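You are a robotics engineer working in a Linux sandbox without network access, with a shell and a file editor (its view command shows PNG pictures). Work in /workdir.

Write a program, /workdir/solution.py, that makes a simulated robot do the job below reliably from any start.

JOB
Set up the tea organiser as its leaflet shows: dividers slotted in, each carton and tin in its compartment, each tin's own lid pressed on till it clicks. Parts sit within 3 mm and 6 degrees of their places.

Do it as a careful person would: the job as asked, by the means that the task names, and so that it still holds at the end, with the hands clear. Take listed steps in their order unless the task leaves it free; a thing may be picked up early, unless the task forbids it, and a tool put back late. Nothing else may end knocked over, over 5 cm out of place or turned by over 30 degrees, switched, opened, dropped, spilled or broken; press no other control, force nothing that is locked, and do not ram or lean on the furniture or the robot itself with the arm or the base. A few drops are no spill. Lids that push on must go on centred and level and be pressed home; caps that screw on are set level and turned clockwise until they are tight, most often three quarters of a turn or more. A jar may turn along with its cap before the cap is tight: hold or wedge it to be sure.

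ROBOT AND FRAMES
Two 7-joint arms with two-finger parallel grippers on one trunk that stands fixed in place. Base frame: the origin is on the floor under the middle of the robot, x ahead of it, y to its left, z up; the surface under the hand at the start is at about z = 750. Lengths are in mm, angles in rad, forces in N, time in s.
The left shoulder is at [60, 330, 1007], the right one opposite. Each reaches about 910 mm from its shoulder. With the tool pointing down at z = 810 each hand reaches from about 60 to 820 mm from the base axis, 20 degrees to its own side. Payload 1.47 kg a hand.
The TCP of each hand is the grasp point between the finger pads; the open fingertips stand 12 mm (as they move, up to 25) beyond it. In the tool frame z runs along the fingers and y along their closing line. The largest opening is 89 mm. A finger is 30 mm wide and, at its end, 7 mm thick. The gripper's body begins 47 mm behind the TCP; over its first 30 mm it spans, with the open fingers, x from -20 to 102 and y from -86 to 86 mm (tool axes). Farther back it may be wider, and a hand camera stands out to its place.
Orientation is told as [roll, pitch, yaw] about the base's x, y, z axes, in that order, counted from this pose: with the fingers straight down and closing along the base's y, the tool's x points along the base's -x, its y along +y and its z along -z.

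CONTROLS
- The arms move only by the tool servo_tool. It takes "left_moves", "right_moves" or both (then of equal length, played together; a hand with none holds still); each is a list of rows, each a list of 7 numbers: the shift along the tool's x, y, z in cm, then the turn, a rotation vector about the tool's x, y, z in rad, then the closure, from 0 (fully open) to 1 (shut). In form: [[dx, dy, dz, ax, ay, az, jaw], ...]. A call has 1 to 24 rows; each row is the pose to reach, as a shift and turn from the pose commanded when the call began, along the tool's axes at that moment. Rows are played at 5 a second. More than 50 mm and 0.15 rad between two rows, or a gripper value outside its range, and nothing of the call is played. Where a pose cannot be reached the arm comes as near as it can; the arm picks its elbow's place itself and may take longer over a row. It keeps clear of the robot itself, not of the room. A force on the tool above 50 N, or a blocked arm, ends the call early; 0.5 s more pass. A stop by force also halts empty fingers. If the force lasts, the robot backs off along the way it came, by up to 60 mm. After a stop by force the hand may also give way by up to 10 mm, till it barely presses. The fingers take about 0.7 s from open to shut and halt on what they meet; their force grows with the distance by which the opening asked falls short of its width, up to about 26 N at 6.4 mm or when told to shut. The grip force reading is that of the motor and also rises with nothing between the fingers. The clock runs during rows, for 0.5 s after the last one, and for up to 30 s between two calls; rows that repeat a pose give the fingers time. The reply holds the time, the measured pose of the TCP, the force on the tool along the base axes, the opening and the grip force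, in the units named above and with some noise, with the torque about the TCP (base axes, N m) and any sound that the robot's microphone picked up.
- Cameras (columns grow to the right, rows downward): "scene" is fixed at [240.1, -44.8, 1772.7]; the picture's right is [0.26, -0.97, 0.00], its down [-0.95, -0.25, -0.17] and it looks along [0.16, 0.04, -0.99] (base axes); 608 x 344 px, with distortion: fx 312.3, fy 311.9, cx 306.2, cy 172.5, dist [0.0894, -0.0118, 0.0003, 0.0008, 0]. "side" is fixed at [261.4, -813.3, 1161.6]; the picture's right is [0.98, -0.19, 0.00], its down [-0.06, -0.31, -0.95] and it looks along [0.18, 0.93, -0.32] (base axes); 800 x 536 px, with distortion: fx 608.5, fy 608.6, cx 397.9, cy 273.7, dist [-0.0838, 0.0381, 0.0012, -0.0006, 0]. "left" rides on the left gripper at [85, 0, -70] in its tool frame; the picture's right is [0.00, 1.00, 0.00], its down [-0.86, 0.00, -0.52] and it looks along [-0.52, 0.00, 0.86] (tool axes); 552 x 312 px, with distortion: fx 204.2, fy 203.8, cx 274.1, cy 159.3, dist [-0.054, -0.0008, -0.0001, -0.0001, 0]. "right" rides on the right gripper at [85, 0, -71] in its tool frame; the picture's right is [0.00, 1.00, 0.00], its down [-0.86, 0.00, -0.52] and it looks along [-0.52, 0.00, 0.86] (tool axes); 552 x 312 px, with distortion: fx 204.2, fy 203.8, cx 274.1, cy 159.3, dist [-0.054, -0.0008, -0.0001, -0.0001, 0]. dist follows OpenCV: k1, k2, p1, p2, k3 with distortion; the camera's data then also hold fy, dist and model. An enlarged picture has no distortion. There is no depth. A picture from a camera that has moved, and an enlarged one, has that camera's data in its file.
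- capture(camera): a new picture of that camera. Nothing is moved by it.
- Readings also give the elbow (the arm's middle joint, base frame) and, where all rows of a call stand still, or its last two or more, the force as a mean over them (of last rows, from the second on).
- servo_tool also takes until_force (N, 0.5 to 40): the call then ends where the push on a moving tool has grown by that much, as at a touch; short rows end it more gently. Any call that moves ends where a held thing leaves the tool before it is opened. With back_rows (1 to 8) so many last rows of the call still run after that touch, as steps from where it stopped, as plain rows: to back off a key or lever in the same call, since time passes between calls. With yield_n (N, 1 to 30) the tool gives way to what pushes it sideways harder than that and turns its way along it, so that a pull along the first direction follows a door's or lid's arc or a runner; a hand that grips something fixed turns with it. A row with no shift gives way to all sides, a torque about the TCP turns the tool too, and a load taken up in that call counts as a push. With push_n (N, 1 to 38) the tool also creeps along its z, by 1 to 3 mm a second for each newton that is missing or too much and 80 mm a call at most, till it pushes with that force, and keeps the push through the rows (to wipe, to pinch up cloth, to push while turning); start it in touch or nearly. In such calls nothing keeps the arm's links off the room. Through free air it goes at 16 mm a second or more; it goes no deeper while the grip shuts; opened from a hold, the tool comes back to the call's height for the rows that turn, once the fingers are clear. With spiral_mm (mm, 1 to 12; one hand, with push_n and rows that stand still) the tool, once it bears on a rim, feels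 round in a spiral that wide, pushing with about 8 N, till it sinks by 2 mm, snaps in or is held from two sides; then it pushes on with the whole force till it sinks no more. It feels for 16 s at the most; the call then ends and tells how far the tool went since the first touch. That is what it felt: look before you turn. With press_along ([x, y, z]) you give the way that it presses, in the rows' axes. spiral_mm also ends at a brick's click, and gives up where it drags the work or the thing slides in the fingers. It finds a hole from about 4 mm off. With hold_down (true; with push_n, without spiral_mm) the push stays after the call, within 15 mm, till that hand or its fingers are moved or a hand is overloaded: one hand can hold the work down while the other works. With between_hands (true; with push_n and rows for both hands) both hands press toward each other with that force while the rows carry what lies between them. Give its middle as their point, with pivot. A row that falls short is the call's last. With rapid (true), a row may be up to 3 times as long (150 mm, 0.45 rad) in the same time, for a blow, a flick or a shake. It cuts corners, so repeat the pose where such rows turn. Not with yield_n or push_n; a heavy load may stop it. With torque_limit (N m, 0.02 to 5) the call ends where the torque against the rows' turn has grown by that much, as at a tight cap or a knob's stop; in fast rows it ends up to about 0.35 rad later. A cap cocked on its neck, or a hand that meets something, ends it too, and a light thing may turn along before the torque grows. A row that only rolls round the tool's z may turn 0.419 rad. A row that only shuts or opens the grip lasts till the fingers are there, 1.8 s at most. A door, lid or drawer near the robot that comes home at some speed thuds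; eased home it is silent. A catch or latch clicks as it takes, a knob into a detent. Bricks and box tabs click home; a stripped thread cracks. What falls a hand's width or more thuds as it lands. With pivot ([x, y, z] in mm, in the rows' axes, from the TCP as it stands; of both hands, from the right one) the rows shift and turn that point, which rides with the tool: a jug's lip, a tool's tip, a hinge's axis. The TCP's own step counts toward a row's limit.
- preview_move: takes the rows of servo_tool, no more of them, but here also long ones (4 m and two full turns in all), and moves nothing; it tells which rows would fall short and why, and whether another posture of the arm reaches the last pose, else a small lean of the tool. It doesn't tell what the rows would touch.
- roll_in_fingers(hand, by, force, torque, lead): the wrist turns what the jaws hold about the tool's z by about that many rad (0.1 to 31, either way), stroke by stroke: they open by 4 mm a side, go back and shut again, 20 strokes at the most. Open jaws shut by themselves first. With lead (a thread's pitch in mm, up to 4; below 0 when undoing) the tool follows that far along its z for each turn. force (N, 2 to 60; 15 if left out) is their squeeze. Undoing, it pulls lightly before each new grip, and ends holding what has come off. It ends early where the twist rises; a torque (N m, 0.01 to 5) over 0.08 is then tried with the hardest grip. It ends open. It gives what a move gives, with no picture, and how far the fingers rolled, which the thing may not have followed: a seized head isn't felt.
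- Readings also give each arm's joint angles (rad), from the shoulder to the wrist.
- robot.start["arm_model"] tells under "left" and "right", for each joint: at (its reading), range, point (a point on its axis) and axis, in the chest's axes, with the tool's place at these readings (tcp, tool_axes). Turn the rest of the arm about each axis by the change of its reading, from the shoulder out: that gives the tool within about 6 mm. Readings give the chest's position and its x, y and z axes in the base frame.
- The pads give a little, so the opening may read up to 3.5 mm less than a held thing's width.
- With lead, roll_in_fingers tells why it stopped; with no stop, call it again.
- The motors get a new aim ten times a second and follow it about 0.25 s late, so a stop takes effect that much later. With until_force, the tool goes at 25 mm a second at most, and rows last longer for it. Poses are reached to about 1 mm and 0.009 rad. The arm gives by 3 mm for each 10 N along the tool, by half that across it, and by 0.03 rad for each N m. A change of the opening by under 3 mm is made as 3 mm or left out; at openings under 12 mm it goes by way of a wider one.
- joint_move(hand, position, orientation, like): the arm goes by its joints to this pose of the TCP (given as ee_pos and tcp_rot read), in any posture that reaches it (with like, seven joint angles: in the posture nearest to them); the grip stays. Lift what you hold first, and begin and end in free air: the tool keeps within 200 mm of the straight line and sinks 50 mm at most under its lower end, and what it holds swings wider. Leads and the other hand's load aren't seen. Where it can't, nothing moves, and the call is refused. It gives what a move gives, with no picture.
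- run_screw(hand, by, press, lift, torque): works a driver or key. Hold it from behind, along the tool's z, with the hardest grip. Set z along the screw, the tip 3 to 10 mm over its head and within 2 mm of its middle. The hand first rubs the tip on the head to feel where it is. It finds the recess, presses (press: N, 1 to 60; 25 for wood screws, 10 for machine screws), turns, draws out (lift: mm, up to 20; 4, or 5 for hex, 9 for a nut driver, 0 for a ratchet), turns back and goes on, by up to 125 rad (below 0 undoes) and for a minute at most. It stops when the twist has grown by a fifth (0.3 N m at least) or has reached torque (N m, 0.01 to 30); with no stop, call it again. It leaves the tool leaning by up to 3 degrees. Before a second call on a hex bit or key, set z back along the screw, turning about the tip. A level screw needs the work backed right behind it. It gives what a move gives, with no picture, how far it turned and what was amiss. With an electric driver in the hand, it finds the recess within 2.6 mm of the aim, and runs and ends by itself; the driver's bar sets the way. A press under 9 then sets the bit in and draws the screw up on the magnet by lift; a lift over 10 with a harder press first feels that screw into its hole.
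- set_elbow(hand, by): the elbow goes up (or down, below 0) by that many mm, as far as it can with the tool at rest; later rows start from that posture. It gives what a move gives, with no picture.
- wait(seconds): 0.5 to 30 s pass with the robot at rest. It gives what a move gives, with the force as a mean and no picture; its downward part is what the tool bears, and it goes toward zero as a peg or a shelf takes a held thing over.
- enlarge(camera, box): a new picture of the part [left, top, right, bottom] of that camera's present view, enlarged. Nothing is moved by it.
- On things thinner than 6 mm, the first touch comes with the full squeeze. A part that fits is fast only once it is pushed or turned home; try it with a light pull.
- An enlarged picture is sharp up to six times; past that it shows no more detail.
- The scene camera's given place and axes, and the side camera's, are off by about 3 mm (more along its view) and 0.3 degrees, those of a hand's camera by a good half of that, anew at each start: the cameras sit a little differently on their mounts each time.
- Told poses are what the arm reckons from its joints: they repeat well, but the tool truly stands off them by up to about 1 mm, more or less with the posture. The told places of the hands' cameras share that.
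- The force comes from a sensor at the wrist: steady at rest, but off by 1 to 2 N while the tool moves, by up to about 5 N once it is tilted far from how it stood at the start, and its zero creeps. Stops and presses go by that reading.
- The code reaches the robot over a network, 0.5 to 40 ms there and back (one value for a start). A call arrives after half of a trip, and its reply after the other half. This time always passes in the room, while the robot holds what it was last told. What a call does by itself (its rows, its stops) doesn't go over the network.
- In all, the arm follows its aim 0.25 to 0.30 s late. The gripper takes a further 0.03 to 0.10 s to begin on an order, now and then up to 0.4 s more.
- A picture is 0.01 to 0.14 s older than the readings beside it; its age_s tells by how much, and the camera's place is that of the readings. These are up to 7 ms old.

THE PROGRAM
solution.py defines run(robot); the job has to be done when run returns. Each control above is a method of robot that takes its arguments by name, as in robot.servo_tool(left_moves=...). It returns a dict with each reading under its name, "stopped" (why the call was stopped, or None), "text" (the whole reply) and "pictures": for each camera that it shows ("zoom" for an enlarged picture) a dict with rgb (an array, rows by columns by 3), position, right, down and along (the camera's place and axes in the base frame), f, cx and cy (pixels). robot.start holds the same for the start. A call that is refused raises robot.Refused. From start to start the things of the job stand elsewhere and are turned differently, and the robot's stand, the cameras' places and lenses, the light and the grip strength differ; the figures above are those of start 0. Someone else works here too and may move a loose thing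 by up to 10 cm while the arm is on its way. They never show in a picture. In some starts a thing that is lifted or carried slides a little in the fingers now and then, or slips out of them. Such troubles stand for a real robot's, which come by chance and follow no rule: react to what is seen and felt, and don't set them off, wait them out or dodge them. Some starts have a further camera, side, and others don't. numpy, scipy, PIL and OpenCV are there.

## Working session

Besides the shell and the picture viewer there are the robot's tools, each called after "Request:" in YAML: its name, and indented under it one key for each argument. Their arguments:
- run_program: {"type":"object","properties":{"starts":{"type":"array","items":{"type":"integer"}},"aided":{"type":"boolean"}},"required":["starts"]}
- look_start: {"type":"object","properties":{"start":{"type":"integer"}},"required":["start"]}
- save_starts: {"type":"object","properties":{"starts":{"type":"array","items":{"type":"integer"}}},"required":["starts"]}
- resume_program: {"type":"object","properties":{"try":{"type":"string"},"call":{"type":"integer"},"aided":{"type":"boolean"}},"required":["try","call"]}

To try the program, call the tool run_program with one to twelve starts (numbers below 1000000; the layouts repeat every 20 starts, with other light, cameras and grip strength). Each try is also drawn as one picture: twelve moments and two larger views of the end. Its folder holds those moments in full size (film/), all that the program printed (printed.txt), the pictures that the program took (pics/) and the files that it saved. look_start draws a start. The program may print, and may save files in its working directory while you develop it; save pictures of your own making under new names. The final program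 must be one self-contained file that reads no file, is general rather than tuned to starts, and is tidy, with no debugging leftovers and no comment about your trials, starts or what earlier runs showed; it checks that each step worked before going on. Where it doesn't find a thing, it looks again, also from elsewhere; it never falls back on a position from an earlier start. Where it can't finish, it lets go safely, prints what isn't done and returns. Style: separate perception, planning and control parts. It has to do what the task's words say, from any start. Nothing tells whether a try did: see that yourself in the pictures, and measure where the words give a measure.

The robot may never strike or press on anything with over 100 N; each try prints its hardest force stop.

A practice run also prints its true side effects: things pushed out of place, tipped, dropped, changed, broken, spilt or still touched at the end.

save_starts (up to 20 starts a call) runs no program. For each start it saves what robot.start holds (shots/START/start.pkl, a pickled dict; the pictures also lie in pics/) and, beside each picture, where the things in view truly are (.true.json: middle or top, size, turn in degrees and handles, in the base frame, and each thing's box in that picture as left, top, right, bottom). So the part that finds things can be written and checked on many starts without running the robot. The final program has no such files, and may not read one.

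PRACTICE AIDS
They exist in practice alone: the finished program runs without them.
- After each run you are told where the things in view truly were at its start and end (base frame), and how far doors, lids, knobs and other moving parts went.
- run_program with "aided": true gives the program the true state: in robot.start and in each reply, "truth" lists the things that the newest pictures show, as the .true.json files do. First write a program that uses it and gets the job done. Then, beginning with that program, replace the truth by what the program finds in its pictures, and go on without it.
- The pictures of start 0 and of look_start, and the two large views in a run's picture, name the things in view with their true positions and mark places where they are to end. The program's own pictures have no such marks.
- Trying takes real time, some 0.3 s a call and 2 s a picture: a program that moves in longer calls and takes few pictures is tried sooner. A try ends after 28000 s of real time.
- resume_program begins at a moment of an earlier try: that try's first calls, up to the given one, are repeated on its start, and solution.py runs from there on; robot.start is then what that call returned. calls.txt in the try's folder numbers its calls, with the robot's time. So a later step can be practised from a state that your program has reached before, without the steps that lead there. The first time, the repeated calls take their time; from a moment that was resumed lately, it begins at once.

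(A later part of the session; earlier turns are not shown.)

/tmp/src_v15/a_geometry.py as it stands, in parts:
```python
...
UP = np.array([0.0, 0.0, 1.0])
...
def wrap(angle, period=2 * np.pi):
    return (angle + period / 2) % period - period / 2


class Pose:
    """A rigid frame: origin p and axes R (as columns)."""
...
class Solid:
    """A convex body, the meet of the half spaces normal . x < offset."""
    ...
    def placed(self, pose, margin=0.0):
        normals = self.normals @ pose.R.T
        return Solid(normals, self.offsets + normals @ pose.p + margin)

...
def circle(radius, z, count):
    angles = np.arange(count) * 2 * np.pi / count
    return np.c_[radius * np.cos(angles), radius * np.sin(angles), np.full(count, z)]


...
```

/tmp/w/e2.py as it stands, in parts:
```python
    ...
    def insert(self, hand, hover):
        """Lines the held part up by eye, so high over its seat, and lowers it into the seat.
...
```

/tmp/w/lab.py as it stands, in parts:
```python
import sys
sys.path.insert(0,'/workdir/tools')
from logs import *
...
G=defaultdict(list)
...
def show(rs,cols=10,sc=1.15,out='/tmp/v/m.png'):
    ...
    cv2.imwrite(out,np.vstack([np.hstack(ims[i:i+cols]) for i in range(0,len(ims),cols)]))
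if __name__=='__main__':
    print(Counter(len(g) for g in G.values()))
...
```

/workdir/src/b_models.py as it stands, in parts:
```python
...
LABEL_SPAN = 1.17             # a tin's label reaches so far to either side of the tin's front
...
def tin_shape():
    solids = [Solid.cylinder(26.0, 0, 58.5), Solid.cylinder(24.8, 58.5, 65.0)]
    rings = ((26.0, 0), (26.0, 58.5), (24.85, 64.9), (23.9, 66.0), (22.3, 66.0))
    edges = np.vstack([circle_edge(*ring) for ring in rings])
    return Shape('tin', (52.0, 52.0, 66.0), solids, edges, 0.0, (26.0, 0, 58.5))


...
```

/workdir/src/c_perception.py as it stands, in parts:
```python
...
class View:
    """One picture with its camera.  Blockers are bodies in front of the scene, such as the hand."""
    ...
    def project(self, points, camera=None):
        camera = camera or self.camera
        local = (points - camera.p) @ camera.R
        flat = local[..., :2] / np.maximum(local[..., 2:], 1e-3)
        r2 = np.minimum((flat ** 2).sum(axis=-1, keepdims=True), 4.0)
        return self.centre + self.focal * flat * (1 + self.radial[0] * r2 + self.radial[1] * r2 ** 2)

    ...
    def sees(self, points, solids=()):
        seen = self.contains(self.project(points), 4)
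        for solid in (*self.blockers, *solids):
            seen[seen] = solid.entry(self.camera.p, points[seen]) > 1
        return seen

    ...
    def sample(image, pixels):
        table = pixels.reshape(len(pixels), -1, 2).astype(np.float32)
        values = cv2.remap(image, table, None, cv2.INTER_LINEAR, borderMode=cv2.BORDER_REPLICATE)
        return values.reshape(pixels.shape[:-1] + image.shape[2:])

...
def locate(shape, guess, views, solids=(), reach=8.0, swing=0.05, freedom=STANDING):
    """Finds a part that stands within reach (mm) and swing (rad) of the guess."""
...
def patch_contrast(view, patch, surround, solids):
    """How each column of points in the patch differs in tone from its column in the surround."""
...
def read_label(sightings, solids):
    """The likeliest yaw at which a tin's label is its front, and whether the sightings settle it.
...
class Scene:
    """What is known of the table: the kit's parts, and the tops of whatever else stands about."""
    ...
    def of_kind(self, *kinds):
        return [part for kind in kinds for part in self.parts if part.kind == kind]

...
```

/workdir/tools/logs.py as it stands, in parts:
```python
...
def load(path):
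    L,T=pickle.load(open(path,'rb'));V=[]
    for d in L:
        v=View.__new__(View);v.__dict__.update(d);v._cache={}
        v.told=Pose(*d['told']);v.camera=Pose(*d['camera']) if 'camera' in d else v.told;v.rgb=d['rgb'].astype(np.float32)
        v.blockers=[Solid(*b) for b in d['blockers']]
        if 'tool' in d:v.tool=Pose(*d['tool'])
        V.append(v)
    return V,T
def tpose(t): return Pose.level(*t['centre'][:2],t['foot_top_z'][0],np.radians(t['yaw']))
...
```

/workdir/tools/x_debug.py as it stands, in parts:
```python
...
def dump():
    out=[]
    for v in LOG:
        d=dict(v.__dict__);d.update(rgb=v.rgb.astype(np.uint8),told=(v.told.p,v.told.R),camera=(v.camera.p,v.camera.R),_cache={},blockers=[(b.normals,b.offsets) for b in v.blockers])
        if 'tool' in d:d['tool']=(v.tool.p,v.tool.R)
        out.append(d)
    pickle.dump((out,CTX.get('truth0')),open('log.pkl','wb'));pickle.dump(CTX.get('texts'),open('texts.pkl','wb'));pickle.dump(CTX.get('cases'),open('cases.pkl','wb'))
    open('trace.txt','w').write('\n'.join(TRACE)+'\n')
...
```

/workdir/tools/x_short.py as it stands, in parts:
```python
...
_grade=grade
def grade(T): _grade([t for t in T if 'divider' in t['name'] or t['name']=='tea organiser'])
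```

```bash
cd /workdir && grep -A1 "watch .*tin(.* 756.0|" runs/*/trace.txt | grep -v "^--" | cut -c1-170 | head -90
```

```text
runs/023_start18/trace.txt:253 t0 watch right green tin(449.0 -50.9 756.0|-82.0 t0.0) -> 
runs/023_start18/trace.txt-254 t412    s r 2  [449.0, -50.6, 948.7] [-0.002, -0.002, -0.119] w 61.6 F [0.0, -0.1, 0.2] [0.0, 0.0, -0.01] q [-0.7  0.3  1.4 -2.2]   
runs/023_start18/trace.txt:256 t0 watch right green tin(448.7 -50.3 756.0|-82.1 t0.0) -> 
runs/023_start18/trace.txt-256 t0    misfit [0.28 0.7  0.   0.   2.   4.71]
runs/028_start30/trace.txt:378 t0 watch left red tin(470.5 116.2 756.0|-90.8 t0.0) -> 
runs/028_start30/trace.txt-379 t604    s l 2  [469.8, 116.1, 949.1] [0.0, -0.002, 2.606] w 57.0 F [0.3, 0.3, 0.1] [-0.04, 0.04, 0.0] q [-1.1  0.2  1.6  0.2]   
runs/028_start30/trace.txt:381 t0 watch left red tin(470.7 115.9 756.0|-90.9 t0.0) -> 
runs/028_start30/trace.txt-381 t0    misfit [ 0.9  -0.96  0.    0.01  3.    3.41]
runs/029_start22/trace.txt:259 t0 watch left red tin(503.5 96.4 756.0|-96.5 t0.0) -> 
runs/029_start22/trace.txt-260 t397    s l 2  [504.4, 96.9, 949.4] [0.0, -0.002, -0.897] w 57.0 F [-0.2, -0.2, -0.3] [0.03, -0.02, 0.0] q [-0.6  0.3  1.2  2.9]   
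runs/029_start22/trace.txt:262 t0 watch left red tin(503.3 96.5 756.0|-96.6 t0.0) -> 
runs/029_start22/trace.txt-262 t0    misfit [ 0.24 -0.73  0.    0.    0.    3.9 ]
runs/029_start47/trace.txt:295 t0 watch right green tin(506.0 -32.6 756.0|-99.1 t0.0) -> 
runs/029_start47/trace.txt-296 t481    s r 2  [505.0, -31.2, 949.3] [0.004, 0.0, 2.461] w 56.8 F [0.0, 0.1, 0.3] [-0.01, 0.01, -0.01] q [-0.2  0.4  1.   1.5]   
runs/029_start47/trace.txt:298 t0 watch right green tin(506.6 -32.7 756.0|-99.2 t0.0) -> 
runs/029_start47/trace.txt-298 t0    misfit [ 1.99 -0.    0.    4.   -0.01  3.61]
runs/029_start47/trace.txt:323 t0 watch right blue tin(494.8 -97.9 756.0|-99.7 t0.0) -> 
runs/029_start47/trace.txt-324 t523    s r 2  [493.5, -98.5, 948.8] [0.0, 0.005, -2.522] w 58.0 F [-0.2, 0.1, -0.3] [-0.02, 0.0, -0.01] q [-0.6  0.2  1.2  0. ]   
runs/029_start47/trace.txt:326 t0 watch right blue tin(495.3 -97.2 756.0|-99.8 t0.0) -> 
runs/029_start47/trace.txt-326 t0    misfit [ 1.5   0.07  0.   -0.01 -4.    6.44]
runs/035_start3/trace.txt:360 t0 watch left green tin(419.1 9.8 756.0|-90.2 t0.0) -> 
runs/035_start3/trace.txt-361 t570    s l 2  [417.8, 10.8, 949.0] [0.0, 0.0, -0.264] w 61.9 F [0.4, -0.3, 0.3] [0.05, 0.07, 0.0] q [-0.6  0.2  1.4 -2.5]   
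runs/035_start3/trace.txt:363 t0 watch left green tin(418.1 10.2 756.0|-90.3 t0.0) -> 
runs/035_start3/trace.txt-363 t0    misfit [-0.73 -0.49  0.   -2.    0.    2.53]
runs/035_start3/trace.txt:426 t0 watch right blue tin(421.0 -56.2 756.0|-90.2 t0.0) -> 
runs/035_start3/trace.txt-427 t677    s r 2  [420.7, -57.1, 949.2] [0.002, 0.0, -2.482] w 56.2 F [0.1, -0.6, 0.7] [0.08, 0.01, 0.02] q [-1.   0.3  1.7  0.2]   
runs/035_start3/trace.txt:429 t0 watch right blue tin(421.5 -56.6 756.0|-90.2 t0.0) -> 
runs/035_start3/trace.txt-429 t0    misfit [1.31 0.7  0.   2.   1.   2.06]
runs/035_start8/trace.txt:342 t0 watch left green tin(416.0 52.0 756.0|-89.6 t0.0) -> 
runs/035_start8/trace.txt-343 t498    s l 2  [416.9, 51.6, 949.3] [0.004, 0.0, -0.253] w 62.0 F [0.0, -0.6, 0.2] [0.09, 0.02, -0.02] q [-1.   0.3  1.7 -2.5]   
runs/035_start8/trace.txt:345 t0 watch left green tin(415.8 51.7 756.0|-89.7 t0.0) -> 
runs/035_start8/trace.txt-345 t0    misfit [ 0.8  -0.58  0.    2.   -0.    3.41]
runs/035_start8/trace.txt:415 t0 watch right blue tin(420.3 -15.3 756.0|-89.8 t0.0) -> 
runs/035_start8/trace.txt-416 t614    s r 2  [420.7, -15.2, 949.0] [0.002, -0.004, -2.349] w 56.8 F [0.5, -0.3, 0.0] [0.04, 0.08, -0.01] q [-0.6  0.2  1.4  0.1]   
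runs/035_start8/trace.txt:418 t0 watch right blue tin(420.6 -14.7 756.0|-89.9 t0.0) -> 
runs/035_start8/trace.txt-418 t0    misfit [ 0.4   0.86  0.   -0.01 -2.    5.26]
runs/035_start8/trace.txt:451 t0 watch left green tin(416.3 47.5 756.0|-89.9 t0.0) -> 
runs/035_start8/trace.txt-452 t678    s l 2  [416.7, 47.0, 949.0] [-0.004, 0.0, -2.484] w 56.8 F [0.6, -0.8, 0.2] [0.13, 0.1, -0.01] q [-1.   0.2  1.7  1.5]   
runs/035_start8/trace.txt:454 t0 watch left green tin(416.1 46.8 756.0|-90.0 t0.0) -> 
runs/035_start8/trace.txt-454 t0    misfit [-0.41 -0.94  0.   -4.    2.01  3.82]
runs/037_start46/trace.txt:381 t0 watch right blue tin(481.8 -104.0 756.0|-90.9 t0.0) -> 
runs/037_start46/trace.txt-382 t581    s r 2  [482.0, -104.8, 949.5] [0.0, 0.002, -2.367] w 61.7 F [-0.3, 0.6, 0.8] [-0.09, -0.06, 0.0] q [-0.8  0.2  1.4 -0.1]   
runs/037_start46/trace.txt:384 t0 watch right blue tin(482.1 -103.5 756.0|-90.9 t0.0) -> 
runs/037_start46/trace.txt-384 t0    misfit [ 0.86  0.04  0.   -2.   -2.    4.98]
runs/038_start52/trace.txt:357 t0 watch right green tin(470.7 -62.3 756.0|90.0 t0.0) -> 
runs/038_start52/trace.txt-358 t550    s r 2  [470.3, -62.2, 948.5] [-0.001, 0.0, -2.484] w 56.4 F [-0.2, 0.4, 0.2] [-0.06, -0.02, 0.0] q [-0.6  0.2  1.3  0.1]   
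runs/038_start52/trace.txt:360 t0 watch right green tin(471.4 -62.8 756.0|89.9 t0.0) -> 
runs/038_start52/trace.txt-360 t0    misfit [ 0.76  1.04  0.   -1.    2.    3.74]
runs/040_start58/trace.txt:388 t0 watch right green tin(453.1 -47.6 756.0|-84.1 t0.0) -> 
runs/040_start58/trace.txt-388 t0    misfit [0.53 0.33 0.   2.01 4.   2.96]
runs/040_start58/trace.txt:437 t0 watch left red tin(438.8 16.8 756.0|-84.4 t0.0) -> 
runs/040_start58/trace.txt-437 t0    misfit [-0.05  0.33  0.    0.01  2.    8.47]
runs/040_start58/trace.txt:487 t0 watch right blue tin(455.0 -113.2 756.0|-84.2 t0.0) -> 
runs/040_start58/trace.txt-487 t0    misfit [ 1.76  0.69  0.   -2.    2.    3.34]
runs/040_start61/trace.txt:373 t0 watch right green tin(506.6 -2.3 756.0|-91.9 t0.0) -> 
runs/040_start61/trace.txt-373 t0    misfit [ 0.41  1.45  0.   -2.    4.   -1.93]
runs/040_start61/trace.txt:460 t0 watch left red tin(511.7 62.6 756.0|-92.4 t0.0) -> 
runs/040_start61/trace.txt-460 t0    misfit [ 0.99 -0.11  0.    2.    0.   -1.06]
runs/040_start62/trace.txt:382 t0 watch left green tin(496.4 33.4 756.0|-97.6 t0.0) -> 
runs/040_start62/trace.txt-382 t0    misfit [-4.37  0.37  0.   -3.62  2.01  7.27]
runs/040_start62/trace.txt:431 t0 watch left red tin(500.7 100.3 756.0|-97.4 t0.0) -> 
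runs/040_start62/trace.txt-431 t0    misfit [-0.69  0.28  0.   -3.   -2.    0.88]
runs/040_start62/trace.txt:477 t0 watch right blue tin(491.3 -31.4 756.0|-97.1 t0.0) -> 
runs/040_start62/trace.txt-477 t0    misfit [ 0.74 -0.5   0.    3.    0.01 -5.4 ]
runs/041_start65/trace.txt:408 t0 watch left green tin(408.4 5.9 756.0|-83.7 t0.0) -> 
runs/041_start65/trace.txt-408 t0    misfit [-1.31  0.41  0.    3.    0.01 -5.49]
runs/041_start67/trace.txt:417 t0 watch left red tin(515.7 32.9 756.0|-98.9 t0.0) -> 
runs/041_start67/trace.txt-417 t0    misfit [-3.01  0.35  0.    0.68 -2.   -5.63]
runs/041_start68/trace.txt:442 t0 watch left green tin(418.2 51.1 756.0|-90.8 t0.0) -> 
runs/041_start68/trace.txt-442 t0    misfit [-3.37 -0.04  0.    2.51 -1.01  4.03]
```

```bash
cd /workdir && cat > /tmp/w/lab6c.py <<'EOF'
import sys,glob,os
sys.path.insert(0,'/workdir/tools')
from logs import *
from multiprocessing import Pool
S=Scene()
def shape_of(n):
    if n=='tea organiser': return S.organiser.shape
    if 'tea tin' in n: return tin_shape()
    if 'divider' in n and 'stand' not in n: return S.of_kind('divider')[n.startswith('short')].shape
    for p in S.of_kind('carton'):
        if p.name.split()[0] in n: return p.shape
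def one(f):
    L,_=pickle.load(open(f,'rb'));out=[]
    for d in L:
        if d.get('tag') not in('check','watch') or not d.get('truth') or d['focal'][0]<500 or d['camera'][0][2]<985: continue
        v=View.__new__(View);v.__dict__.update(d);v._cache={};v.camera=Pose(*d['camera']);v.rgb=d['rgb'].astype(np.float32);v.blockers=[Solid(*b) for b in d['blockers']]
        for t in d['truth']:
            if 'tea tin' in t['name'] and t['centre'][2]==789 and np.linalg.norm(v.project(np.array(t['centre']))-v.size/2)<45:
                if any('lid' in u['name'] and np.linalg.norm(np.subtract(u['centre'],t['centre']))<45 for u in d['truth']): continue
                sol=[s.placed(tpose(u),-0.25) for u in d['truth'] if u is not t and shape_of(u['name']) and u['tilt']==0 for s in shape_of(u['name']).solids]
                fit=locate(tin_shape(),tpose(t),[v],sol,8.0,0.3)
                if fit.support>0.55: out.append(dict(run=f.split('/')[-2],n=d['call'],t=t,p=np.r_[fit.pose.p[:2],756.0],d={k:x for k,x in d.items() if k!='truth'},sol=[(s.normals,s.offsets) for s in sol]))
    return out
if __name__=='__main__':
    with Pool(2) as P: R=sum(P.map(one,sorted(glob.glob('/workdir/runs/0[345]*/log.pkl')),1),[])
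    pickle.dump(R,open('/tmp/w/label_in.pkl','wb'));print(len(R))
EOF
python3 /tmp/w/lab6c.py && cat > /tmp/w/lab6.py <<'EOF'
import sys;sys.path.insert(0,'/tmp/w')
from lab import *
I=pickle.load(open('/tmp/w/label_in.pkl','rb'));outward=circle(1,0,240);ang=np.arange(240)*2*np.pi/240
A=defaultdict(list);res=[]
for r in I:
    d=r['d'];v=View.__new__(View);v.__dict__.update(d);v._cache={};v.camera=Pose(*d['camera']);v.rgb=d['rgb'].astype(np.float32);v.blockers=[Solid(*b) for b in d['blockers']];r['v']=v
    sol=[Solid(*s) for s in r['sol']];toward=(v.camera.p-r['p'])*(1,1,0);facing=outward@toward>0.72*np.linalg.norm(toward)
    dd=abs(wrap(ang-np.radians(r['t']['yaw'])+np.pi/2));cls=np.where(dd<LABEL_SPAN-0.06,1,np.where(dd>LABEL_SPAN+0.06,0,-1))
    for b,bands in enumerate(([(27,28),(19,21)],[(43.5,44.5),(50,52)])):
        c,seen=patch_contrast(v,*(r['p']+26*outward[:,None]+np.outer(l,UP) for l in bands),sol)
        for q in(0,1):
            m=facing&seen&(cls==q);A[b,q].append(np.linalg.norm(c,axis=1)[m]);A[b+2,q].append(np.linalg.norm(c[:,:2],axis=1)[m])
    yaw,sure=read_label([(v,r['p'])],sol);res.append((sure,np.degrees(wrap(yaw-np.radians(r['t']['yaw'])))));v._cache={}
for k in sorted(A):
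    a=np.concatenate(A[k]);print(k,len(a),np.percentile(a,[1,10,50,90,99]).round(3) if len(a) else '')
print('sure',[round(e,1) for s,e in res if s])
show(I[::max(1,len(I)//50)][:50])
EOF
python3 /tmp/w/lab6.py
```

```text
74
(0, 0) 2151 [0.015 0.033 0.08  0.23  0.666]
(0, 1) 1548 [0.267 0.453 0.849 1.033 1.165]
(1, 0) 2427 [0.008 0.02  0.049 0.133 0.357]
(1, 1) 1548 [0.463 0.581 0.839 0.99  1.089]
(2, 0) 2151 [0.007 0.018 0.055 0.157 0.356]
(2, 1) 1548 [0.206 0.404 0.701 0.868 1.003]
(3, 0) 2427 [0.003 0.011 0.032 0.079 0.335]
(3, 1) 1548 [0.32  0.45  0.688 0.903 0.981]
sure [np.float64(-51.7), np.float64(-40.2)]
```

View /tmp/v/m.png

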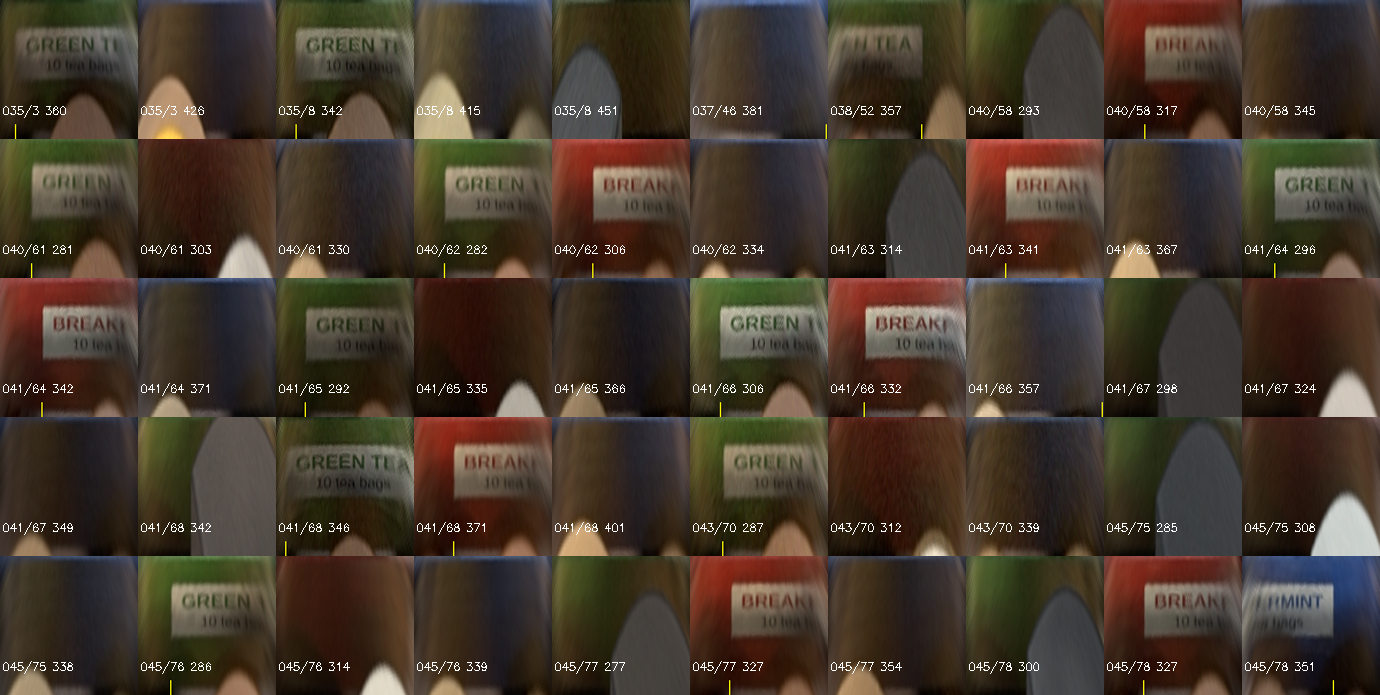

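```bash
cd /workdir && cat > /tmp/w/lab7.py <<'EOF'
import sys;sys.path.insert(0,'/tmp/w')
from lab import *
I=pickle.load(open('/tmp/w/label_in.pkl','rb'));outward=circle(1,0,240);ang=np.arange(240)*2*np.pi/240;LV=np.arange(15,56,0.5)
def pack(v,p,sol,t):
    toward=(v.camera.p-p)*(1,1,0);f=outward@toward/np.linalg.norm(toward);m=f>0.72
    pts=p+26*outward[m][:,None]+np.outer(LV,UP);seen=v.sees(pts.reshape(-1,3),sol).reshape(pts.shape[:2])
    dd=abs(wrap(ang-np.radians(t['yaw'])+np.pi/2));cls=np.where(dd<LABEL_SPAN-0.06,1,np.where(dd>LABEL_SPAN+0.06,0,-1))
    return dict(idx=np.where(m)[0],rgb=v.sample(v.rgb,v.project(pts)),seen=seen,cls=cls[m],yaw=np.radians(t['yaw']))
D={}
for noise in(0,0.3,0.6):
    rng=np.random.default_rng(1);N=lambda:np.r_[rng.normal(0,noise,2),0]
    D['table',noise]={k:[pack(View(r['pic']),r['p']+N(),(),r['t']) for r in g] for k,g in G.items()}
    D['in',noise]={}
    for r in I:
        d=r['d'];v=View.__new__(View);v.__dict__.update(d);v._cache={};v.camera=Pose(*d['camera']);v.rgb=d['rgb'].astype(np.float32);v.blockers=[Solid(*b) for b in d['blockers']]
        D['in',noise][r['run'],r['n']]=[pack(v,r['p']+N(),[Solid(*s) for s in r['sol']],r['t'])]
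pickle.dump(D,open('/tmp/w/labD.pkl','wb'))
EOF
python3 /tmp/w/lab7.py; cat > /tmp/w/lab8.py <<'EOF'
import pickle,numpy as np
np.set_printoptions(precision=3,suppress=True,linewidth=200)
D=pickle.load(open('/tmp/w/labD.pkl','rb'));LV=np.arange(15,56,0.5);ang=np.arange(240)*2*np.pi/240
wrap=lambda a:(a+np.pi)%(2*np.pi)-np.pi
WIN=abs(wrap(ang[:,None]-ang))<1.17
BANDS=[(19,21),(27,28),(43.5,44.5),(50,52)]
def feat(s,off,kind,bands=BANDS):
    ix=[np.searchsorted(LV,b) for b in bands];T=[np.log(s['rgb'][:,i].mean(1)+off) for i in ix];ok=[s['seen'][:,i].all(1) for i in ix]
    lo,hi=T[1]-T[0],T[2]-T[3];n=lambda x:np.linalg.norm(x,axis=1)
    if kind=='each': return [(n(lo),ok[0]&ok[1]),(n(hi),ok[2]&ok[3])]
    if kind=='both': return [(np.sqrt(np.maximum(0,(lo*hi).sum(1))),np.all(ok,0))]*2
    if kind=='mean': return [(n(lo+hi)/2,np.all(ok,0))]*2
def stats(off,kind):
    out=''
    for where in('table','in'):
        a,b=[],[]
        for seq in D[where,0.3].values():
            for s in seq:
                for c,ok in feat(s,off,kind): a.append(c[ok&(s['cls']==0)]);b.append(c[ok&(s['cls']==1)])
        out+=' | %s wall %s label %s'%(where,np.percentile(np.concatenate(a),[50,90,99]),np.percentile(np.concatenate(b),[1,5,50]))
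    return out
def ev(F,off,kind,lo,hi):
    E=[];uns=0
    for k,seq in F.items():
        e=np.zeros(240)
        for s in seq:
            for c,ok in feat(s,off,kind): e[s['idx']]+=(np.clip((c-lo)/(hi-lo),0,1)-0.5)*ok
            sc=WIN@e;mid=np.angle(np.exp(1j*ang[sc>sc.max()-0.7]).sum());sure=sc.max()>sc[abs(wrap(ang-mid))>0.12].max()+2.5
            if sure: break
        if sure: E.append(np.degrees(wrap(mid+np.pi/2-s['yaw'])))
        else: uns+=1
    E=np.array(E);ok=abs(E)<6
    return '%d/%d >6:%d >3.5:%d sd %.2f'%(len(E),len(F),(~ok).sum(),(abs(E)>3.5).sum(),E[ok].std() if ok.any() else 0)
if __name__=='__main__':
  for kind in('each','both','mean'):
    for off in(2,25,60,150): print(kind,off,stats(off,kind))
EOF
python3 /tmp/w/lab8.py
```

```text
each 2  | table wall [0.032 0.071 0.132] label [0.059 0.13  0.638] | in wall [0.107 0.308 0.739] label [0.164 0.408 1.557]
each 25  | table wall [0.024 0.054 0.096] label [0.045 0.102 0.503] | in wall [0.058 0.153 0.336] label [0.103 0.221 0.959]
each 60  | table wall [0.018 0.04  0.07 ] label [0.034 0.077 0.382] | in wall [0.035 0.092 0.204] label [0.06  0.13  0.625]
each 150  | table wall [0.011 0.024 0.042] label [0.02  0.047 0.237] | in wall [0.017 0.047 0.098] label [0.031 0.064 0.33 ]
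both 2  | table wall [0.    0.035 0.078] label [0.    0.    0.614] | in wall [0.    0.081 0.259] label [0.    0.044 1.543]
both 25  | table wall [0.    0.026 0.058] label [0.    0.    0.483] | in wall [0.    0.041 0.12 ] label [0.    0.    0.936]
both 60  | table wall [0.    0.019 0.042] label [0.    0.    0.367] | in wall [0.    0.024 0.072] label [0.    0.    0.602]
both 150  | table wall [0.    0.012 0.025] label [0.    0.    0.228] | in wall [0.    0.012 0.036] label [0.    0.    0.323]
mean 2  | table wall [0.02  0.047 0.089] label [0.057 0.121 0.626] | in wall [0.063 0.171 0.59 ] label [0.186 0.436 1.558]
mean 25  | table wall [0.016 0.035 0.065] label [0.045 0.096 0.493] | in wall [0.032 0.079 0.302] label [0.094 0.236 0.953]
mean 60  | table wall [0.012 0.026 0.047] label [0.034 0.073 0.374] | in wall [0.019 0.046 0.19 ] label [0.054 0.155 0.62 ]
mean 150  | table wall [0.007 0.016 0.028] label [0.022 0.045 0.233] | in wall [0.009 0.022 0.101] label [0.026 0.08  0.335]
```

```bash
cd /workdir && cat > /tmp/w/lab9.py <<'EOF'
import sys;sys.path.insert(0,'/tmp/w')
from lab8 import *
for kind,off,ths in(('each',60,(0.08,0.11)),('each',150,(0.04,0.05,0.06,0.07)),('each',400,(0.02,0.025,0.03)),('both',60,(0.04,0.06,0.08)),('both',150,(0.025,0.035,0.05)),('mean',60,(0.06,0.08,0.1)),('mean',150,(0.03,0.04,0.05,0.06))):
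    for t in ths:
        print(kind,off,t,' | '.join(ev(D[w,n],off,kind,t*0.5,t*1.5) for w in('table','in') for n in(0,0.3,0.6)))
EOF
python3 /tmp/w/lab9.py
```

```text
each 60 0.08 342/349 >6:1 >3.5:4 sd 0.85 | 339/349 >6:3 >3.5:5 sd 1.05 | 316/349 >6:7 >3.5:14 sd 1.44 | 2/74 >6:0 >3.5:0 sd 1.50 | 0/74 >6:0 >3.5:0 sd 0.00 | 0/74 >6:0 >3.5:0 sd 0.00
each 60 0.11 341/349 >6:2 >3.5:6 sd 0.88 | 339/349 >6:6 >3.5:8 sd 1.07 | 305/349 >6:14 >3.5:22 sd 1.52 | 3/74 >6:0 >3.5:0 sd 1.27 | 2/74 >6:0 >3.5:0 sd 0.87 | 5/74 >6:1 >3.5:2 sd 1.12
each 150 0.04 342/349 >6:1 >3.5:1 sd 0.83 | 341/349 >6:2 >3.5:5 sd 1.07 | 318/349 >6:4 >3.5:10 sd 1.39 | 2/74 >6:0 >3.5:0 sd 1.50 | 1/74 >6:1 >3.5:1 sd 0.00 | 2/74 >6:2 >3.5:2 sd 0.00
each 150 0.05 342/349 >6:1 >3.5:4 sd 0.85 | 339/349 >6:3 >3.5:4 sd 1.00 | 311/349 >6:8 >3.5:14 sd 1.39 | 4/74 >6:1 >3.5:2 sd 1.84 | 1/74 >6:0 >3.5:1 sd 0.00 | 1/74 >6:0 >3.5:0 sd 0.00
each 150 0.06 341/349 >6:2 >3.5:7 sd 0.91 | 339/349 >6:6 >3.5:7 sd 1.02 | 309/349 >6:15 >3.5:22 sd 1.45 | 6/74 >6:0 >3.5:1 sd 1.79 | 3/74 >6:0 >3.5:0 sd 0.72 | 4/74 >6:0 >3.5:1 sd 1.26
each 150 0.07 340/349 >6:4 >3.5:7 sd 0.85 | 339/349 >6:5 >3.5:9 sd 1.13 | 304/349 >6:15 >3.5:23 sd 1.51 | 10/74 >6:0 >3.5:0 sd 1.04 | 12/74 >6:0 >3.5:4 sd 1.58 | 10/74 >6:0 >3.5:2 sd 1.31
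each 400 0.02 342/349 >6:1 >3.5:1 sd 0.83 | 342/349 >6:2 >3.5:5 sd 1.06 | 317/349 >6:4 >3.5:9 sd 1.40 | 3/74 >6:0 >3.5:1 sd 1.84 | 1/74 >6:0 >3.5:1 sd 0.00 | 1/74 >6:0 >3.5:0 sd 0.00
each 400 0.025 340/349 >6:2 >3.5:5 sd 0.86 | 340/349 >6:5 >3.5:6 sd 0.99 | 310/349 >6:9 >3.5:14 sd 1.39 | 4/74 >6:0 >3.5:0 sd 1.23 | 2/74 >6:0 >3.5:0 sd 0.87 | 4/74 >6:0 >3.5:1 sd 1.26
each 400 0.03 341/349 >6:1 >3.5:6 sd 0.89 | 338/349 >6:6 >3.5:8 sd 1.04 | 307/349 >6:11 >3.5:20 sd 1.52 | 10/74 >6:0 >3.5:2 sd 1.24 | 9/74 >6:0 >3.5:2 sd 1.47 | 9/74 >6:0 >3.5:2 sd 1.49
both 60 0.04 344/349 >6:9 >3.5:11 sd 0.96 | 338/349 >6:15 >3.5:18 sd 1.14 | 320/349 >6:32 >3.5:40 sd 1.48 | 29/74 >6:4 >3.5:4 sd 0.66 | 25/74 >6:3 >3.5:3 sd 0.78 | 28/74 >6:7 >3.5:7 sd 1.21
both 60 0.06 339/349 >6:9 >3.5:12 sd 0.89 | 338/349 >6:15 >3.5:18 sd 1.04 | 316/349 >6:32 >3.5:41 sd 1.52 | 26/74 >6:1 >3.5:1 sd 0.68 | 26/74 >6:4 >3.5:4 sd 0.79 | 26/74 >6:6 >3.5:6 sd 1.22
both 60 0.08 340/349 >6:14 >3.5:17 sd 0.91 | 337/349 >6:14 >3.5:17 sd 1.06 | 304/349 >6:36 >3.5:42 sd 1.48 | 25/74 >6:1 >3.5:1 sd 0.64 | 27/74 >6:5 >3.5:5 sd 0.87 | 26/74 >6:6 >3.5:6 sd 1.28
both 150 0.025 342/349 >6:9 >3.5:10 sd 0.93 | 338/349 >6:15 >3.5:17 sd 1.08 | 321/349 >6:29 >3.5:35 sd 1.48 | 28/74 >6:4 >3.5:4 sd 0.68 | 25/74 >6:3 >3.5:3 sd 0.78 | 27/74 >6:7 >3.5:7 sd 1.22
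both 150 0.035 339/349 >6:9 >3.5:11 sd 0.88 | 338/349 >6:15 >3.5:17 sd 1.02 | 317/349 >6:34 >3.5:42 sd 1.50 | 25/74 >6:1 >3.5:1 sd 0.67 | 27/74 >6:5 >3.5:5 sd 0.87 | 27/74 >6:7 >3.5:7 sd 1.28
both 150 0.05 339/349 >6:12 >3.5:15 sd 0.91 | 337/349 >6:16 >3.5:18 sd 1.00 | 302/349 >6:35 >3.5:41 sd 1.49 | 26/74 >6:2 >3.5:2 sd 0.65 | 24/74 >6:3 >3.5:3 sd 0.86 | 25/74 >6:6 >3.5:6 sd 1.28
mean 60 0.06 345/349 >6:4 >3.5:4 sd 0.84 | 343/349 >6:6 >3.5:7 sd 1.03 | 332/349 >6:17 >3.5:26 sd 1.47 | 24/74 >6:2 >3.5:4 sd 1.19 | 19/74 >6:2 >3.5:2 sd 0.82 | 19/74 >6:2 >3.5:4 sd 1.33
mean 60 0.08 345/349 >6:6 >3.5:9 sd 0.86 | 342/349 >6:12 >3.5:14 sd 0.99 | 325/349 >6:25 >3.5:32 sd 1.46 | 25/74 >6:1 >3.5:1 sd 0.68 | 23/74 >6:2 >3.5:4 sd 0.99 | 22/74 >6:3 >3.5:5 sd 1.29
mean 60 0.1 345/349 >6:6 >3.5:9 sd 0.87 | 341/349 >6:17 >3.5:20 sd 1.03 | 311/349 >6:24 >3.5:32 sd 1.47 | 26/74 >6:1 >3.5:1 sd 0.60 | 25/74 >6:3 >3.5:4 sd 0.93 | 25/74 >6:4 >3.5:6 sd 1.48
mean 150 0.03 345/349 >6:2 >3.5:3 sd 0.89 | 343/349 >6:3 >3.5:3 sd 1.04 | 338/349 >6:15 >3.5:22 sd 1.47 | 25/74 >6:2 >3.5:3 sd 1.00 | 20/74 >6:2 >3.5:2 sd 0.66 | 21/74 >6:3 >3.5:5 sd 1.23
mean 150 0.04 345/349 >6:4 >3.5:6 sd 0.82 | 343/349 >6:7 >3.5:11 sd 1.10 | 333/349 >6:16 >3.5:24 sd 1.46 | 25/74 >6:1 >3.5:1 sd 0.59 | 23/74 >6:2 >3.5:3 sd 0.81 | 22/74 >6:3 >3.5:5 sd 1.29
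mean 150 0.05 345/349 >6:7 >3.5:10 sd 0.86 | 343/349 >6:12 >3.5:14 sd 0.99 | 327/349 >6:28 >3.5:36 sd 1.47 | 26/74 >6:1 >3.5:1 sd 0.54 | 24/74 >6:2 >3.5:2 sd 0.81 | 24/74 >6:3 >3.5:5 sd 1.46
mean 150 0.06 345/349 >6:7 >3.5:10 sd 0.87 | 343/349 >6:17 >3.5:20 sd 1.04 | 313/349 >6:24 >3.5:32 sd 1.49 | 27/74 >6:1 >3.5:1 sd 0.62 | 25/74 >6:2 >3.5:2 sd 0.94 | 23/74 >6:3 >3.5:4 sd 1.42
```

```bash
cd /workdir && sed -i 's/LV=np.arange(15,56,0.5)/LV=np.arange(10,58,0.5)/' /tmp/w/lab7.py /tmp/w/lab8.py && python3 /tmp/w/lab7.py && cat > /tmp/w/lab10.py <<'EOF'
import sys;sys.path.insert(0,'/tmp/w')
import lab8
from lab8 import *
def feat(s,off,kind):
    how,below,above,inner=kind
    g=lambda l:np.searchsorted(LV,l);T=np.log(s['rgb']+off)
    b,a=T[:,g(below)].mean(1),T[:,g(above)].mean(1);zb,za=np.mean(below),np.mean(above);inner=np.array(inner)
    w=((inner-zb)/(za-zb))[None,:,None];d=T[:,g(inner)]-(b[:,None]*(1-w)+a[:,None]*w)
    ok=s['seen'][:,g(np.r_[below,above,inner])].all(1);n=np.linalg.norm(d,axis=2)
    c=dict(mean=lambda:np.linalg.norm(d.mean(1),axis=1),max=lambda:n.max(1),p75=lambda:np.percentile(n,75,axis=1),avg=lambda:n.mean(1))[how]()
    return [(c,ok)]*2
lab8.feat=feat
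if __name__=='__main__':
  for off in(25,100):
    for how in('mean','max','avg'):
        for below,above in(((16,18,20),(51,53)),((18,20),(50,52))):
            kind=(how,below,above,np.arange(27,45.1,2));print(how,off,below,stats(off,kind))
EOF
python3 /tmp/w/lab10.py
```

```text
mean 25 (16, 18, 20)  | table wall [0.016 0.034 0.069] label [0.075 0.143 0.471] | in wall [0.03  0.072 0.21 ] label [0.189 0.344 0.869]
mean 25 (18, 20)  | table wall [0.015 0.032 0.055] label [0.068 0.134 0.465] | in wall [0.03 0.07 0.38] label [0.162 0.276 0.841]
max 25 (16, 18, 20)  | table wall [0.044 0.081 0.132] label [0.237 0.368 0.686] | in wall [0.086 0.165 0.323] label [0.554 0.813 1.299]
max 25 (18, 20)  | table wall [0.042 0.079 0.121] label [0.231 0.361 0.679] | in wall [0.086 0.166 0.554] label [0.439 0.671 1.282]
avg 25 (16, 18, 20)  | table wall [0.024 0.041 0.072] label [0.147 0.228 0.503] | in wall [0.047 0.089 0.214] label [0.301 0.422 0.878]
avg 25 (18, 20)  | table wall [0.023 0.04  0.061] label [0.141 0.221 0.496] | in wall [0.046 0.087 0.381] label [0.254 0.376 0.854]
mean 100 (16, 18, 20)  | table wall [0.01  0.02  0.038] label [0.045 0.086 0.284] | in wall [0.012 0.029 0.08 ] label [0.083 0.152 0.4  ]
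mean 100 (18, 20)  | table wall [0.009 0.018 0.031] label [0.041 0.08  0.28 ] | in wall [0.012 0.029 0.179] label [0.064 0.12  0.389]
max 100 (16, 18, 20)  | table wall [0.025 0.046 0.073] label [0.14  0.217 0.417] | in wall [0.036 0.066 0.132] label [0.252 0.378 0.665]
max 100 (18, 20)  | table wall [0.024 0.044 0.066] label [0.138 0.211 0.412] | in wall [0.036 0.067 0.278] label [0.196 0.308 0.657]
avg 100 (16, 18, 20)  | table wall [0.014 0.023 0.04 ] label [0.085 0.132 0.301] | in wall [0.019 0.036 0.085] label [0.132 0.189 0.406]
avg 100 (18, 20)  | table wall [0.013 0.023 0.033] label [0.082 0.128 0.297] | in wall [0.019 0.035 0.179] label [0.115 0.168 0.396]
```

```bash
cd /workdir && cat > /tmp/w/lab11.py <<'EOF'
import sys;sys.path.insert(0,'/tmp/w')
from lab10 import *
for how,off,ths in(('avg',100,(0.05,0.06,0.07,0.08,0.1)),('avg',250,(0.03,0.04,0.05)),('max',100,(0.11,0.14)),('max',250,(0.06,0.08))):
  for below,above in(((16,18,20),(51,53)),((14,16,18),(52,54))):
    for t in ths:
        kind=(how,below,above,np.arange(27,45.1,2))
        print(how,off,below[0],t,' | '.join(ev(D[w,n],off,kind,t*0.6,t*1.4) for w in('table','in') for n in(0,0.3,0.6)))
EOF
python3 /tmp/w/lab11.py
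```

```text
avg 100 16 0.05 345/349 >6:1 >3.5:1 sd 0.82 | 344/349 >6:1 >3.5:1 sd 0.99 | 335/349 >6:13 >3.5:21 sd 1.43 | 23/74 >6:3 >3.5:3 sd 0.56 | 18/74 >6:2 >3.5:2 sd 1.02 | 19/74 >6:4 >3.5:7 sd 1.68
avg 100 16 0.06 345/349 >6:1 >3.5:2 sd 0.80 | 344/349 >6:1 >3.5:2 sd 0.99 | 336/349 >6:9 >3.5:17 sd 1.45 | 26/74 >6:2 >3.5:2 sd 0.60 | 23/74 >6:1 >3.5:1 sd 0.82 | 23/74 >6:4 >3.5:7 sd 1.44
avg 100 16 0.07 345/349 >6:3 >3.5:5 sd 0.80 | 345/349 >6:4 >3.5:5 sd 0.99 | 338/349 >6:15 >3.5:22 sd 1.47 | 25/74 >6:1 >3.5:1 sd 0.50 | 24/74 >6:1 >3.5:1 sd 0.83 | 24/74 >6:3 >3.5:5 sd 1.41
avg 100 16 0.08 345/349 >6:4 >3.5:6 sd 0.85 | 345/349 >6:3 >3.5:5 sd 1.00 | 339/349 >6:6 >3.5:14 sd 1.53 | 26/74 >6:1 >3.5:1 sd 0.48 | 25/74 >6:1 >3.5:1 sd 0.98 | 23/74 >6:2 >3.5:4 sd 1.50
avg 100 16 0.1 346/349 >6:3 >3.5:4 sd 0.86 | 345/349 >6:4 >3.5:8 sd 1.10 | 342/349 >6:5 >3.5:14 sd 1.50 | 27/74 >6:1 >3.5:1 sd 0.57 | 26/74 >6:1 >3.5:1 sd 0.89 | 25/74 >6:2 >3.5:4 sd 1.67
avg 100 14 0.05 344/349 >6:2 >3.5:2 sd 0.84 | 343/349 >6:4 >3.5:5 sd 1.01 | 323/349 >6:23 >3.5:31 sd 1.49 | 24/74 >6:4 >3.5:5 sd 0.74 | 19/74 >6:3 >3.5:3 sd 0.96 | 21/74 >6:7 >3.5:9 sd 1.63
avg 100 14 0.06 345/349 >6:1 >3.5:1 sd 0.81 | 343/349 >6:3 >3.5:5 sd 0.99 | 328/349 >6:19 >3.5:26 sd 1.43 | 26/74 >6:3 >3.5:3 sd 0.48 | 21/74 >6:2 >3.5:2 sd 0.81 | 23/74 >6:6 >3.5:8 sd 1.46
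avg 100 14 0.07 345/349 >6:3 >3.5:4 sd 0.80 | 343/349 >6:5 >3.5:7 sd 1.00 | 331/349 >6:16 >3.5:23 sd 1.46 | 25/74 >6:2 >3.5:2 sd 0.47 | 24/74 >6:2 >3.5:2 sd 0.85 | 24/74 >6:3 >3.5:5 sd 1.41
avg 100 14 0.08 345/349 >6:4 >3.5:6 sd 0.84 | 343/349 >6:5 >3.5:7 sd 1.02 | 337/349 >6:15 >3.5:22 sd 1.48 | 25/74 >6:1 >3.5:1 sd 0.49 | 25/74 >6:2 >3.5:2 sd 0.83 | 24/74 >6:3 >3.5:5 sd 1.43
avg 100 14 0.1 346/349 >6:3 >3.5:4 sd 0.84 | 344/349 >6:3 >3.5:4 sd 1.06 | 339/349 >6:12 >3.5:17 sd 1.46 | 27/74 >6:1 >3.5:1 sd 0.57 | 27/74 >6:2 >3.5:2 sd 0.85 | 24/74 >6:2 >3.5:4 sd 1.68
avg 250 16 0.03 345/349 >6:0 >3.5:0 sd 0.81 | 344/349 >6:1 >3.5:1 sd 0.99 | 337/349 >6:10 >3.5:18 sd 1.44 | 26/74 >6:2 >3.5:2 sd 0.60 | 22/74 >6:1 >3.5:1 sd 0.90 | 20/74 >6:3 >3.5:6 sd 1.50
avg 250 16 0.04 345/349 >6:3 >3.5:5 sd 0.83 | 345/349 >6:3 >3.5:5 sd 0.99 | 339/349 >6:9 >3.5:17 sd 1.48 | 27/74 >6:1 >3.5:1 sd 0.58 | 25/74 >6:1 >3.5:1 sd 0.86 | 24/74 >6:2 >3.5:4 sd 1.68
avg 250 16 0.05 346/349 >6:4 >3.5:5 sd 0.82 | 345/349 >6:7 >3.5:9 sd 1.06 | 342/349 >6:7 >3.5:15 sd 1.49 | 27/74 >6:1 >3.5:1 sd 0.57 | 26/74 >6:1 >3.5:1 sd 0.89 | 25/74 >6:2 >3.5:4 sd 1.66
avg 250 14 0.03 345/349 >6:1 >3.5:1 sd 0.81 | 343/349 >6:2 >3.5:4 sd 1.01 | 326/349 >6:20 >3.5:28 sd 1.45 | 24/74 >6:2 >3.5:2 sd 0.57 | 18/74 >6:2 >3.5:2 sd 0.91 | 21/74 >6:5 >3.5:8 sd 1.56
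avg 250 14 0.04 345/349 >6:3 >3.5:5 sd 0.82 | 343/349 >6:5 >3.5:7 sd 0.99 | 333/349 >6:14 >3.5:21 sd 1.45 | 27/74 >6:2 >3.5:2 sd 0.59 | 26/74 >6:2 >3.5:2 sd 0.92 | 24/74 >6:3 >3.5:5 sd 1.75
avg 250 14 0.05 346/349 >6:2 >3.5:4 sd 0.88 | 343/349 >6:5 >3.5:7 sd 1.03 | 336/349 >6:12 >3.5:18 sd 1.45 | 27/74 >6:1 >3.5:1 sd 0.57 | 27/74 >6:2 >3.5:2 sd 0.89 | 24/74 >6:2 >3.5:4 sd 1.67
max 100 16 0.11 345/349 >6:3 >3.5:4 sd 0.83 | 345/349 >6:3 >3.5:5 sd 1.02 | 339/349 >6:10 >3.5:18 sd 1.50 | 25/74 >6:1 >3.5:1 sd 0.61 | 22/74 >6:1 >3.5:1 sd 0.80 | 22/74 >6:3 >3.5:5 sd 1.43
max 100 16 0.14 346/349 >6:5 >3.5:6 sd 0.86 | 345/349 >6:3 >3.5:4 sd 1.05 | 342/349 >6:6 >3.5:13 sd 1.51 | 27/74 >6:1 >3.5:1 sd 0.57 | 26/74 >6:1 >3.5:1 sd 0.98 | 25/74 >6:2 >3.5:4 sd 1.66
max 100 14 0.11 345/349 >6:3 >3.5:4 sd 0.82 | 343/349 >6:4 >3.5:6 sd 1.02 | 334/349 >6:12 >3.5:20 sd 1.51 | 23/74 >6:2 >3.5:2 sd 0.58 | 21/74 >6:2 >3.5:2 sd 0.77 | 21/74 >6:3 >3.5:5 sd 1.47
max 100 14 0.14 346/349 >6:4 >3.5:5 sd 0.85 | 343/349 >6:4 >3.5:5 sd 1.04 | 339/349 >6:8 >3.5:15 sd 1.48 | 27/74 >6:1 >3.5:1 sd 0.54 | 27/74 >6:2 >3.5:2 sd 1.04 | 24/74 >6:3 >3.5:5 sd 1.71
max 250 16 0.06 345/349 >6:3 >3.5:4 sd 0.81 | 345/349 >6:3 >3.5:5 sd 1.01 | 339/349 >6:9 >3.5:18 sd 1.51 | 26/74 >6:1 >3.5:1 sd 0.62 | 24/74 >6:1 >3.5:1 sd 1.05 | 24/74 >6:3 >3.5:5 sd 1.71
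max 250 16 0.08 346/349 >6:3 >3.5:4 sd 0.86 | 345/349 >6:4 >3.5:6 sd 1.08 | 343/349 >6:5 >3.5:14 sd 1.53 | 27/74 >6:1 >3.5:1 sd 0.60 | 26/74 >6:1 >3.5:1 sd 1.02 | 25/74 >6:2 >3.5:4 sd 1.77
max 250 14 0.06 345/349 >6:3 >3.5:5 sd 0.83 | 343/349 >6:4 >3.5:7 sd 1.07 | 334/349 >6:12 >3.5:20 sd 1.50 | 25/74 >6:2 >3.5:2 sd 0.60 | 24/74 >6:2 >3.5:2 sd 1.07 | 21/74 >6:3 >3.5:5 sd 1.77
max 250 14 0.08 346/349 >6:4 >3.5:5 sd 0.85 | 344/349 >6:5 >3.5:6 sd 1.06 | 340/349 >6:8 >3.5:17 sd 1.50 | 27/74 >6:1 >3.5:1 sd 0.57 | 27/74 >6:2 >3.5:2 sd 1.02 | 25/74 >6:2 >3.5:4 sd 1.72
```

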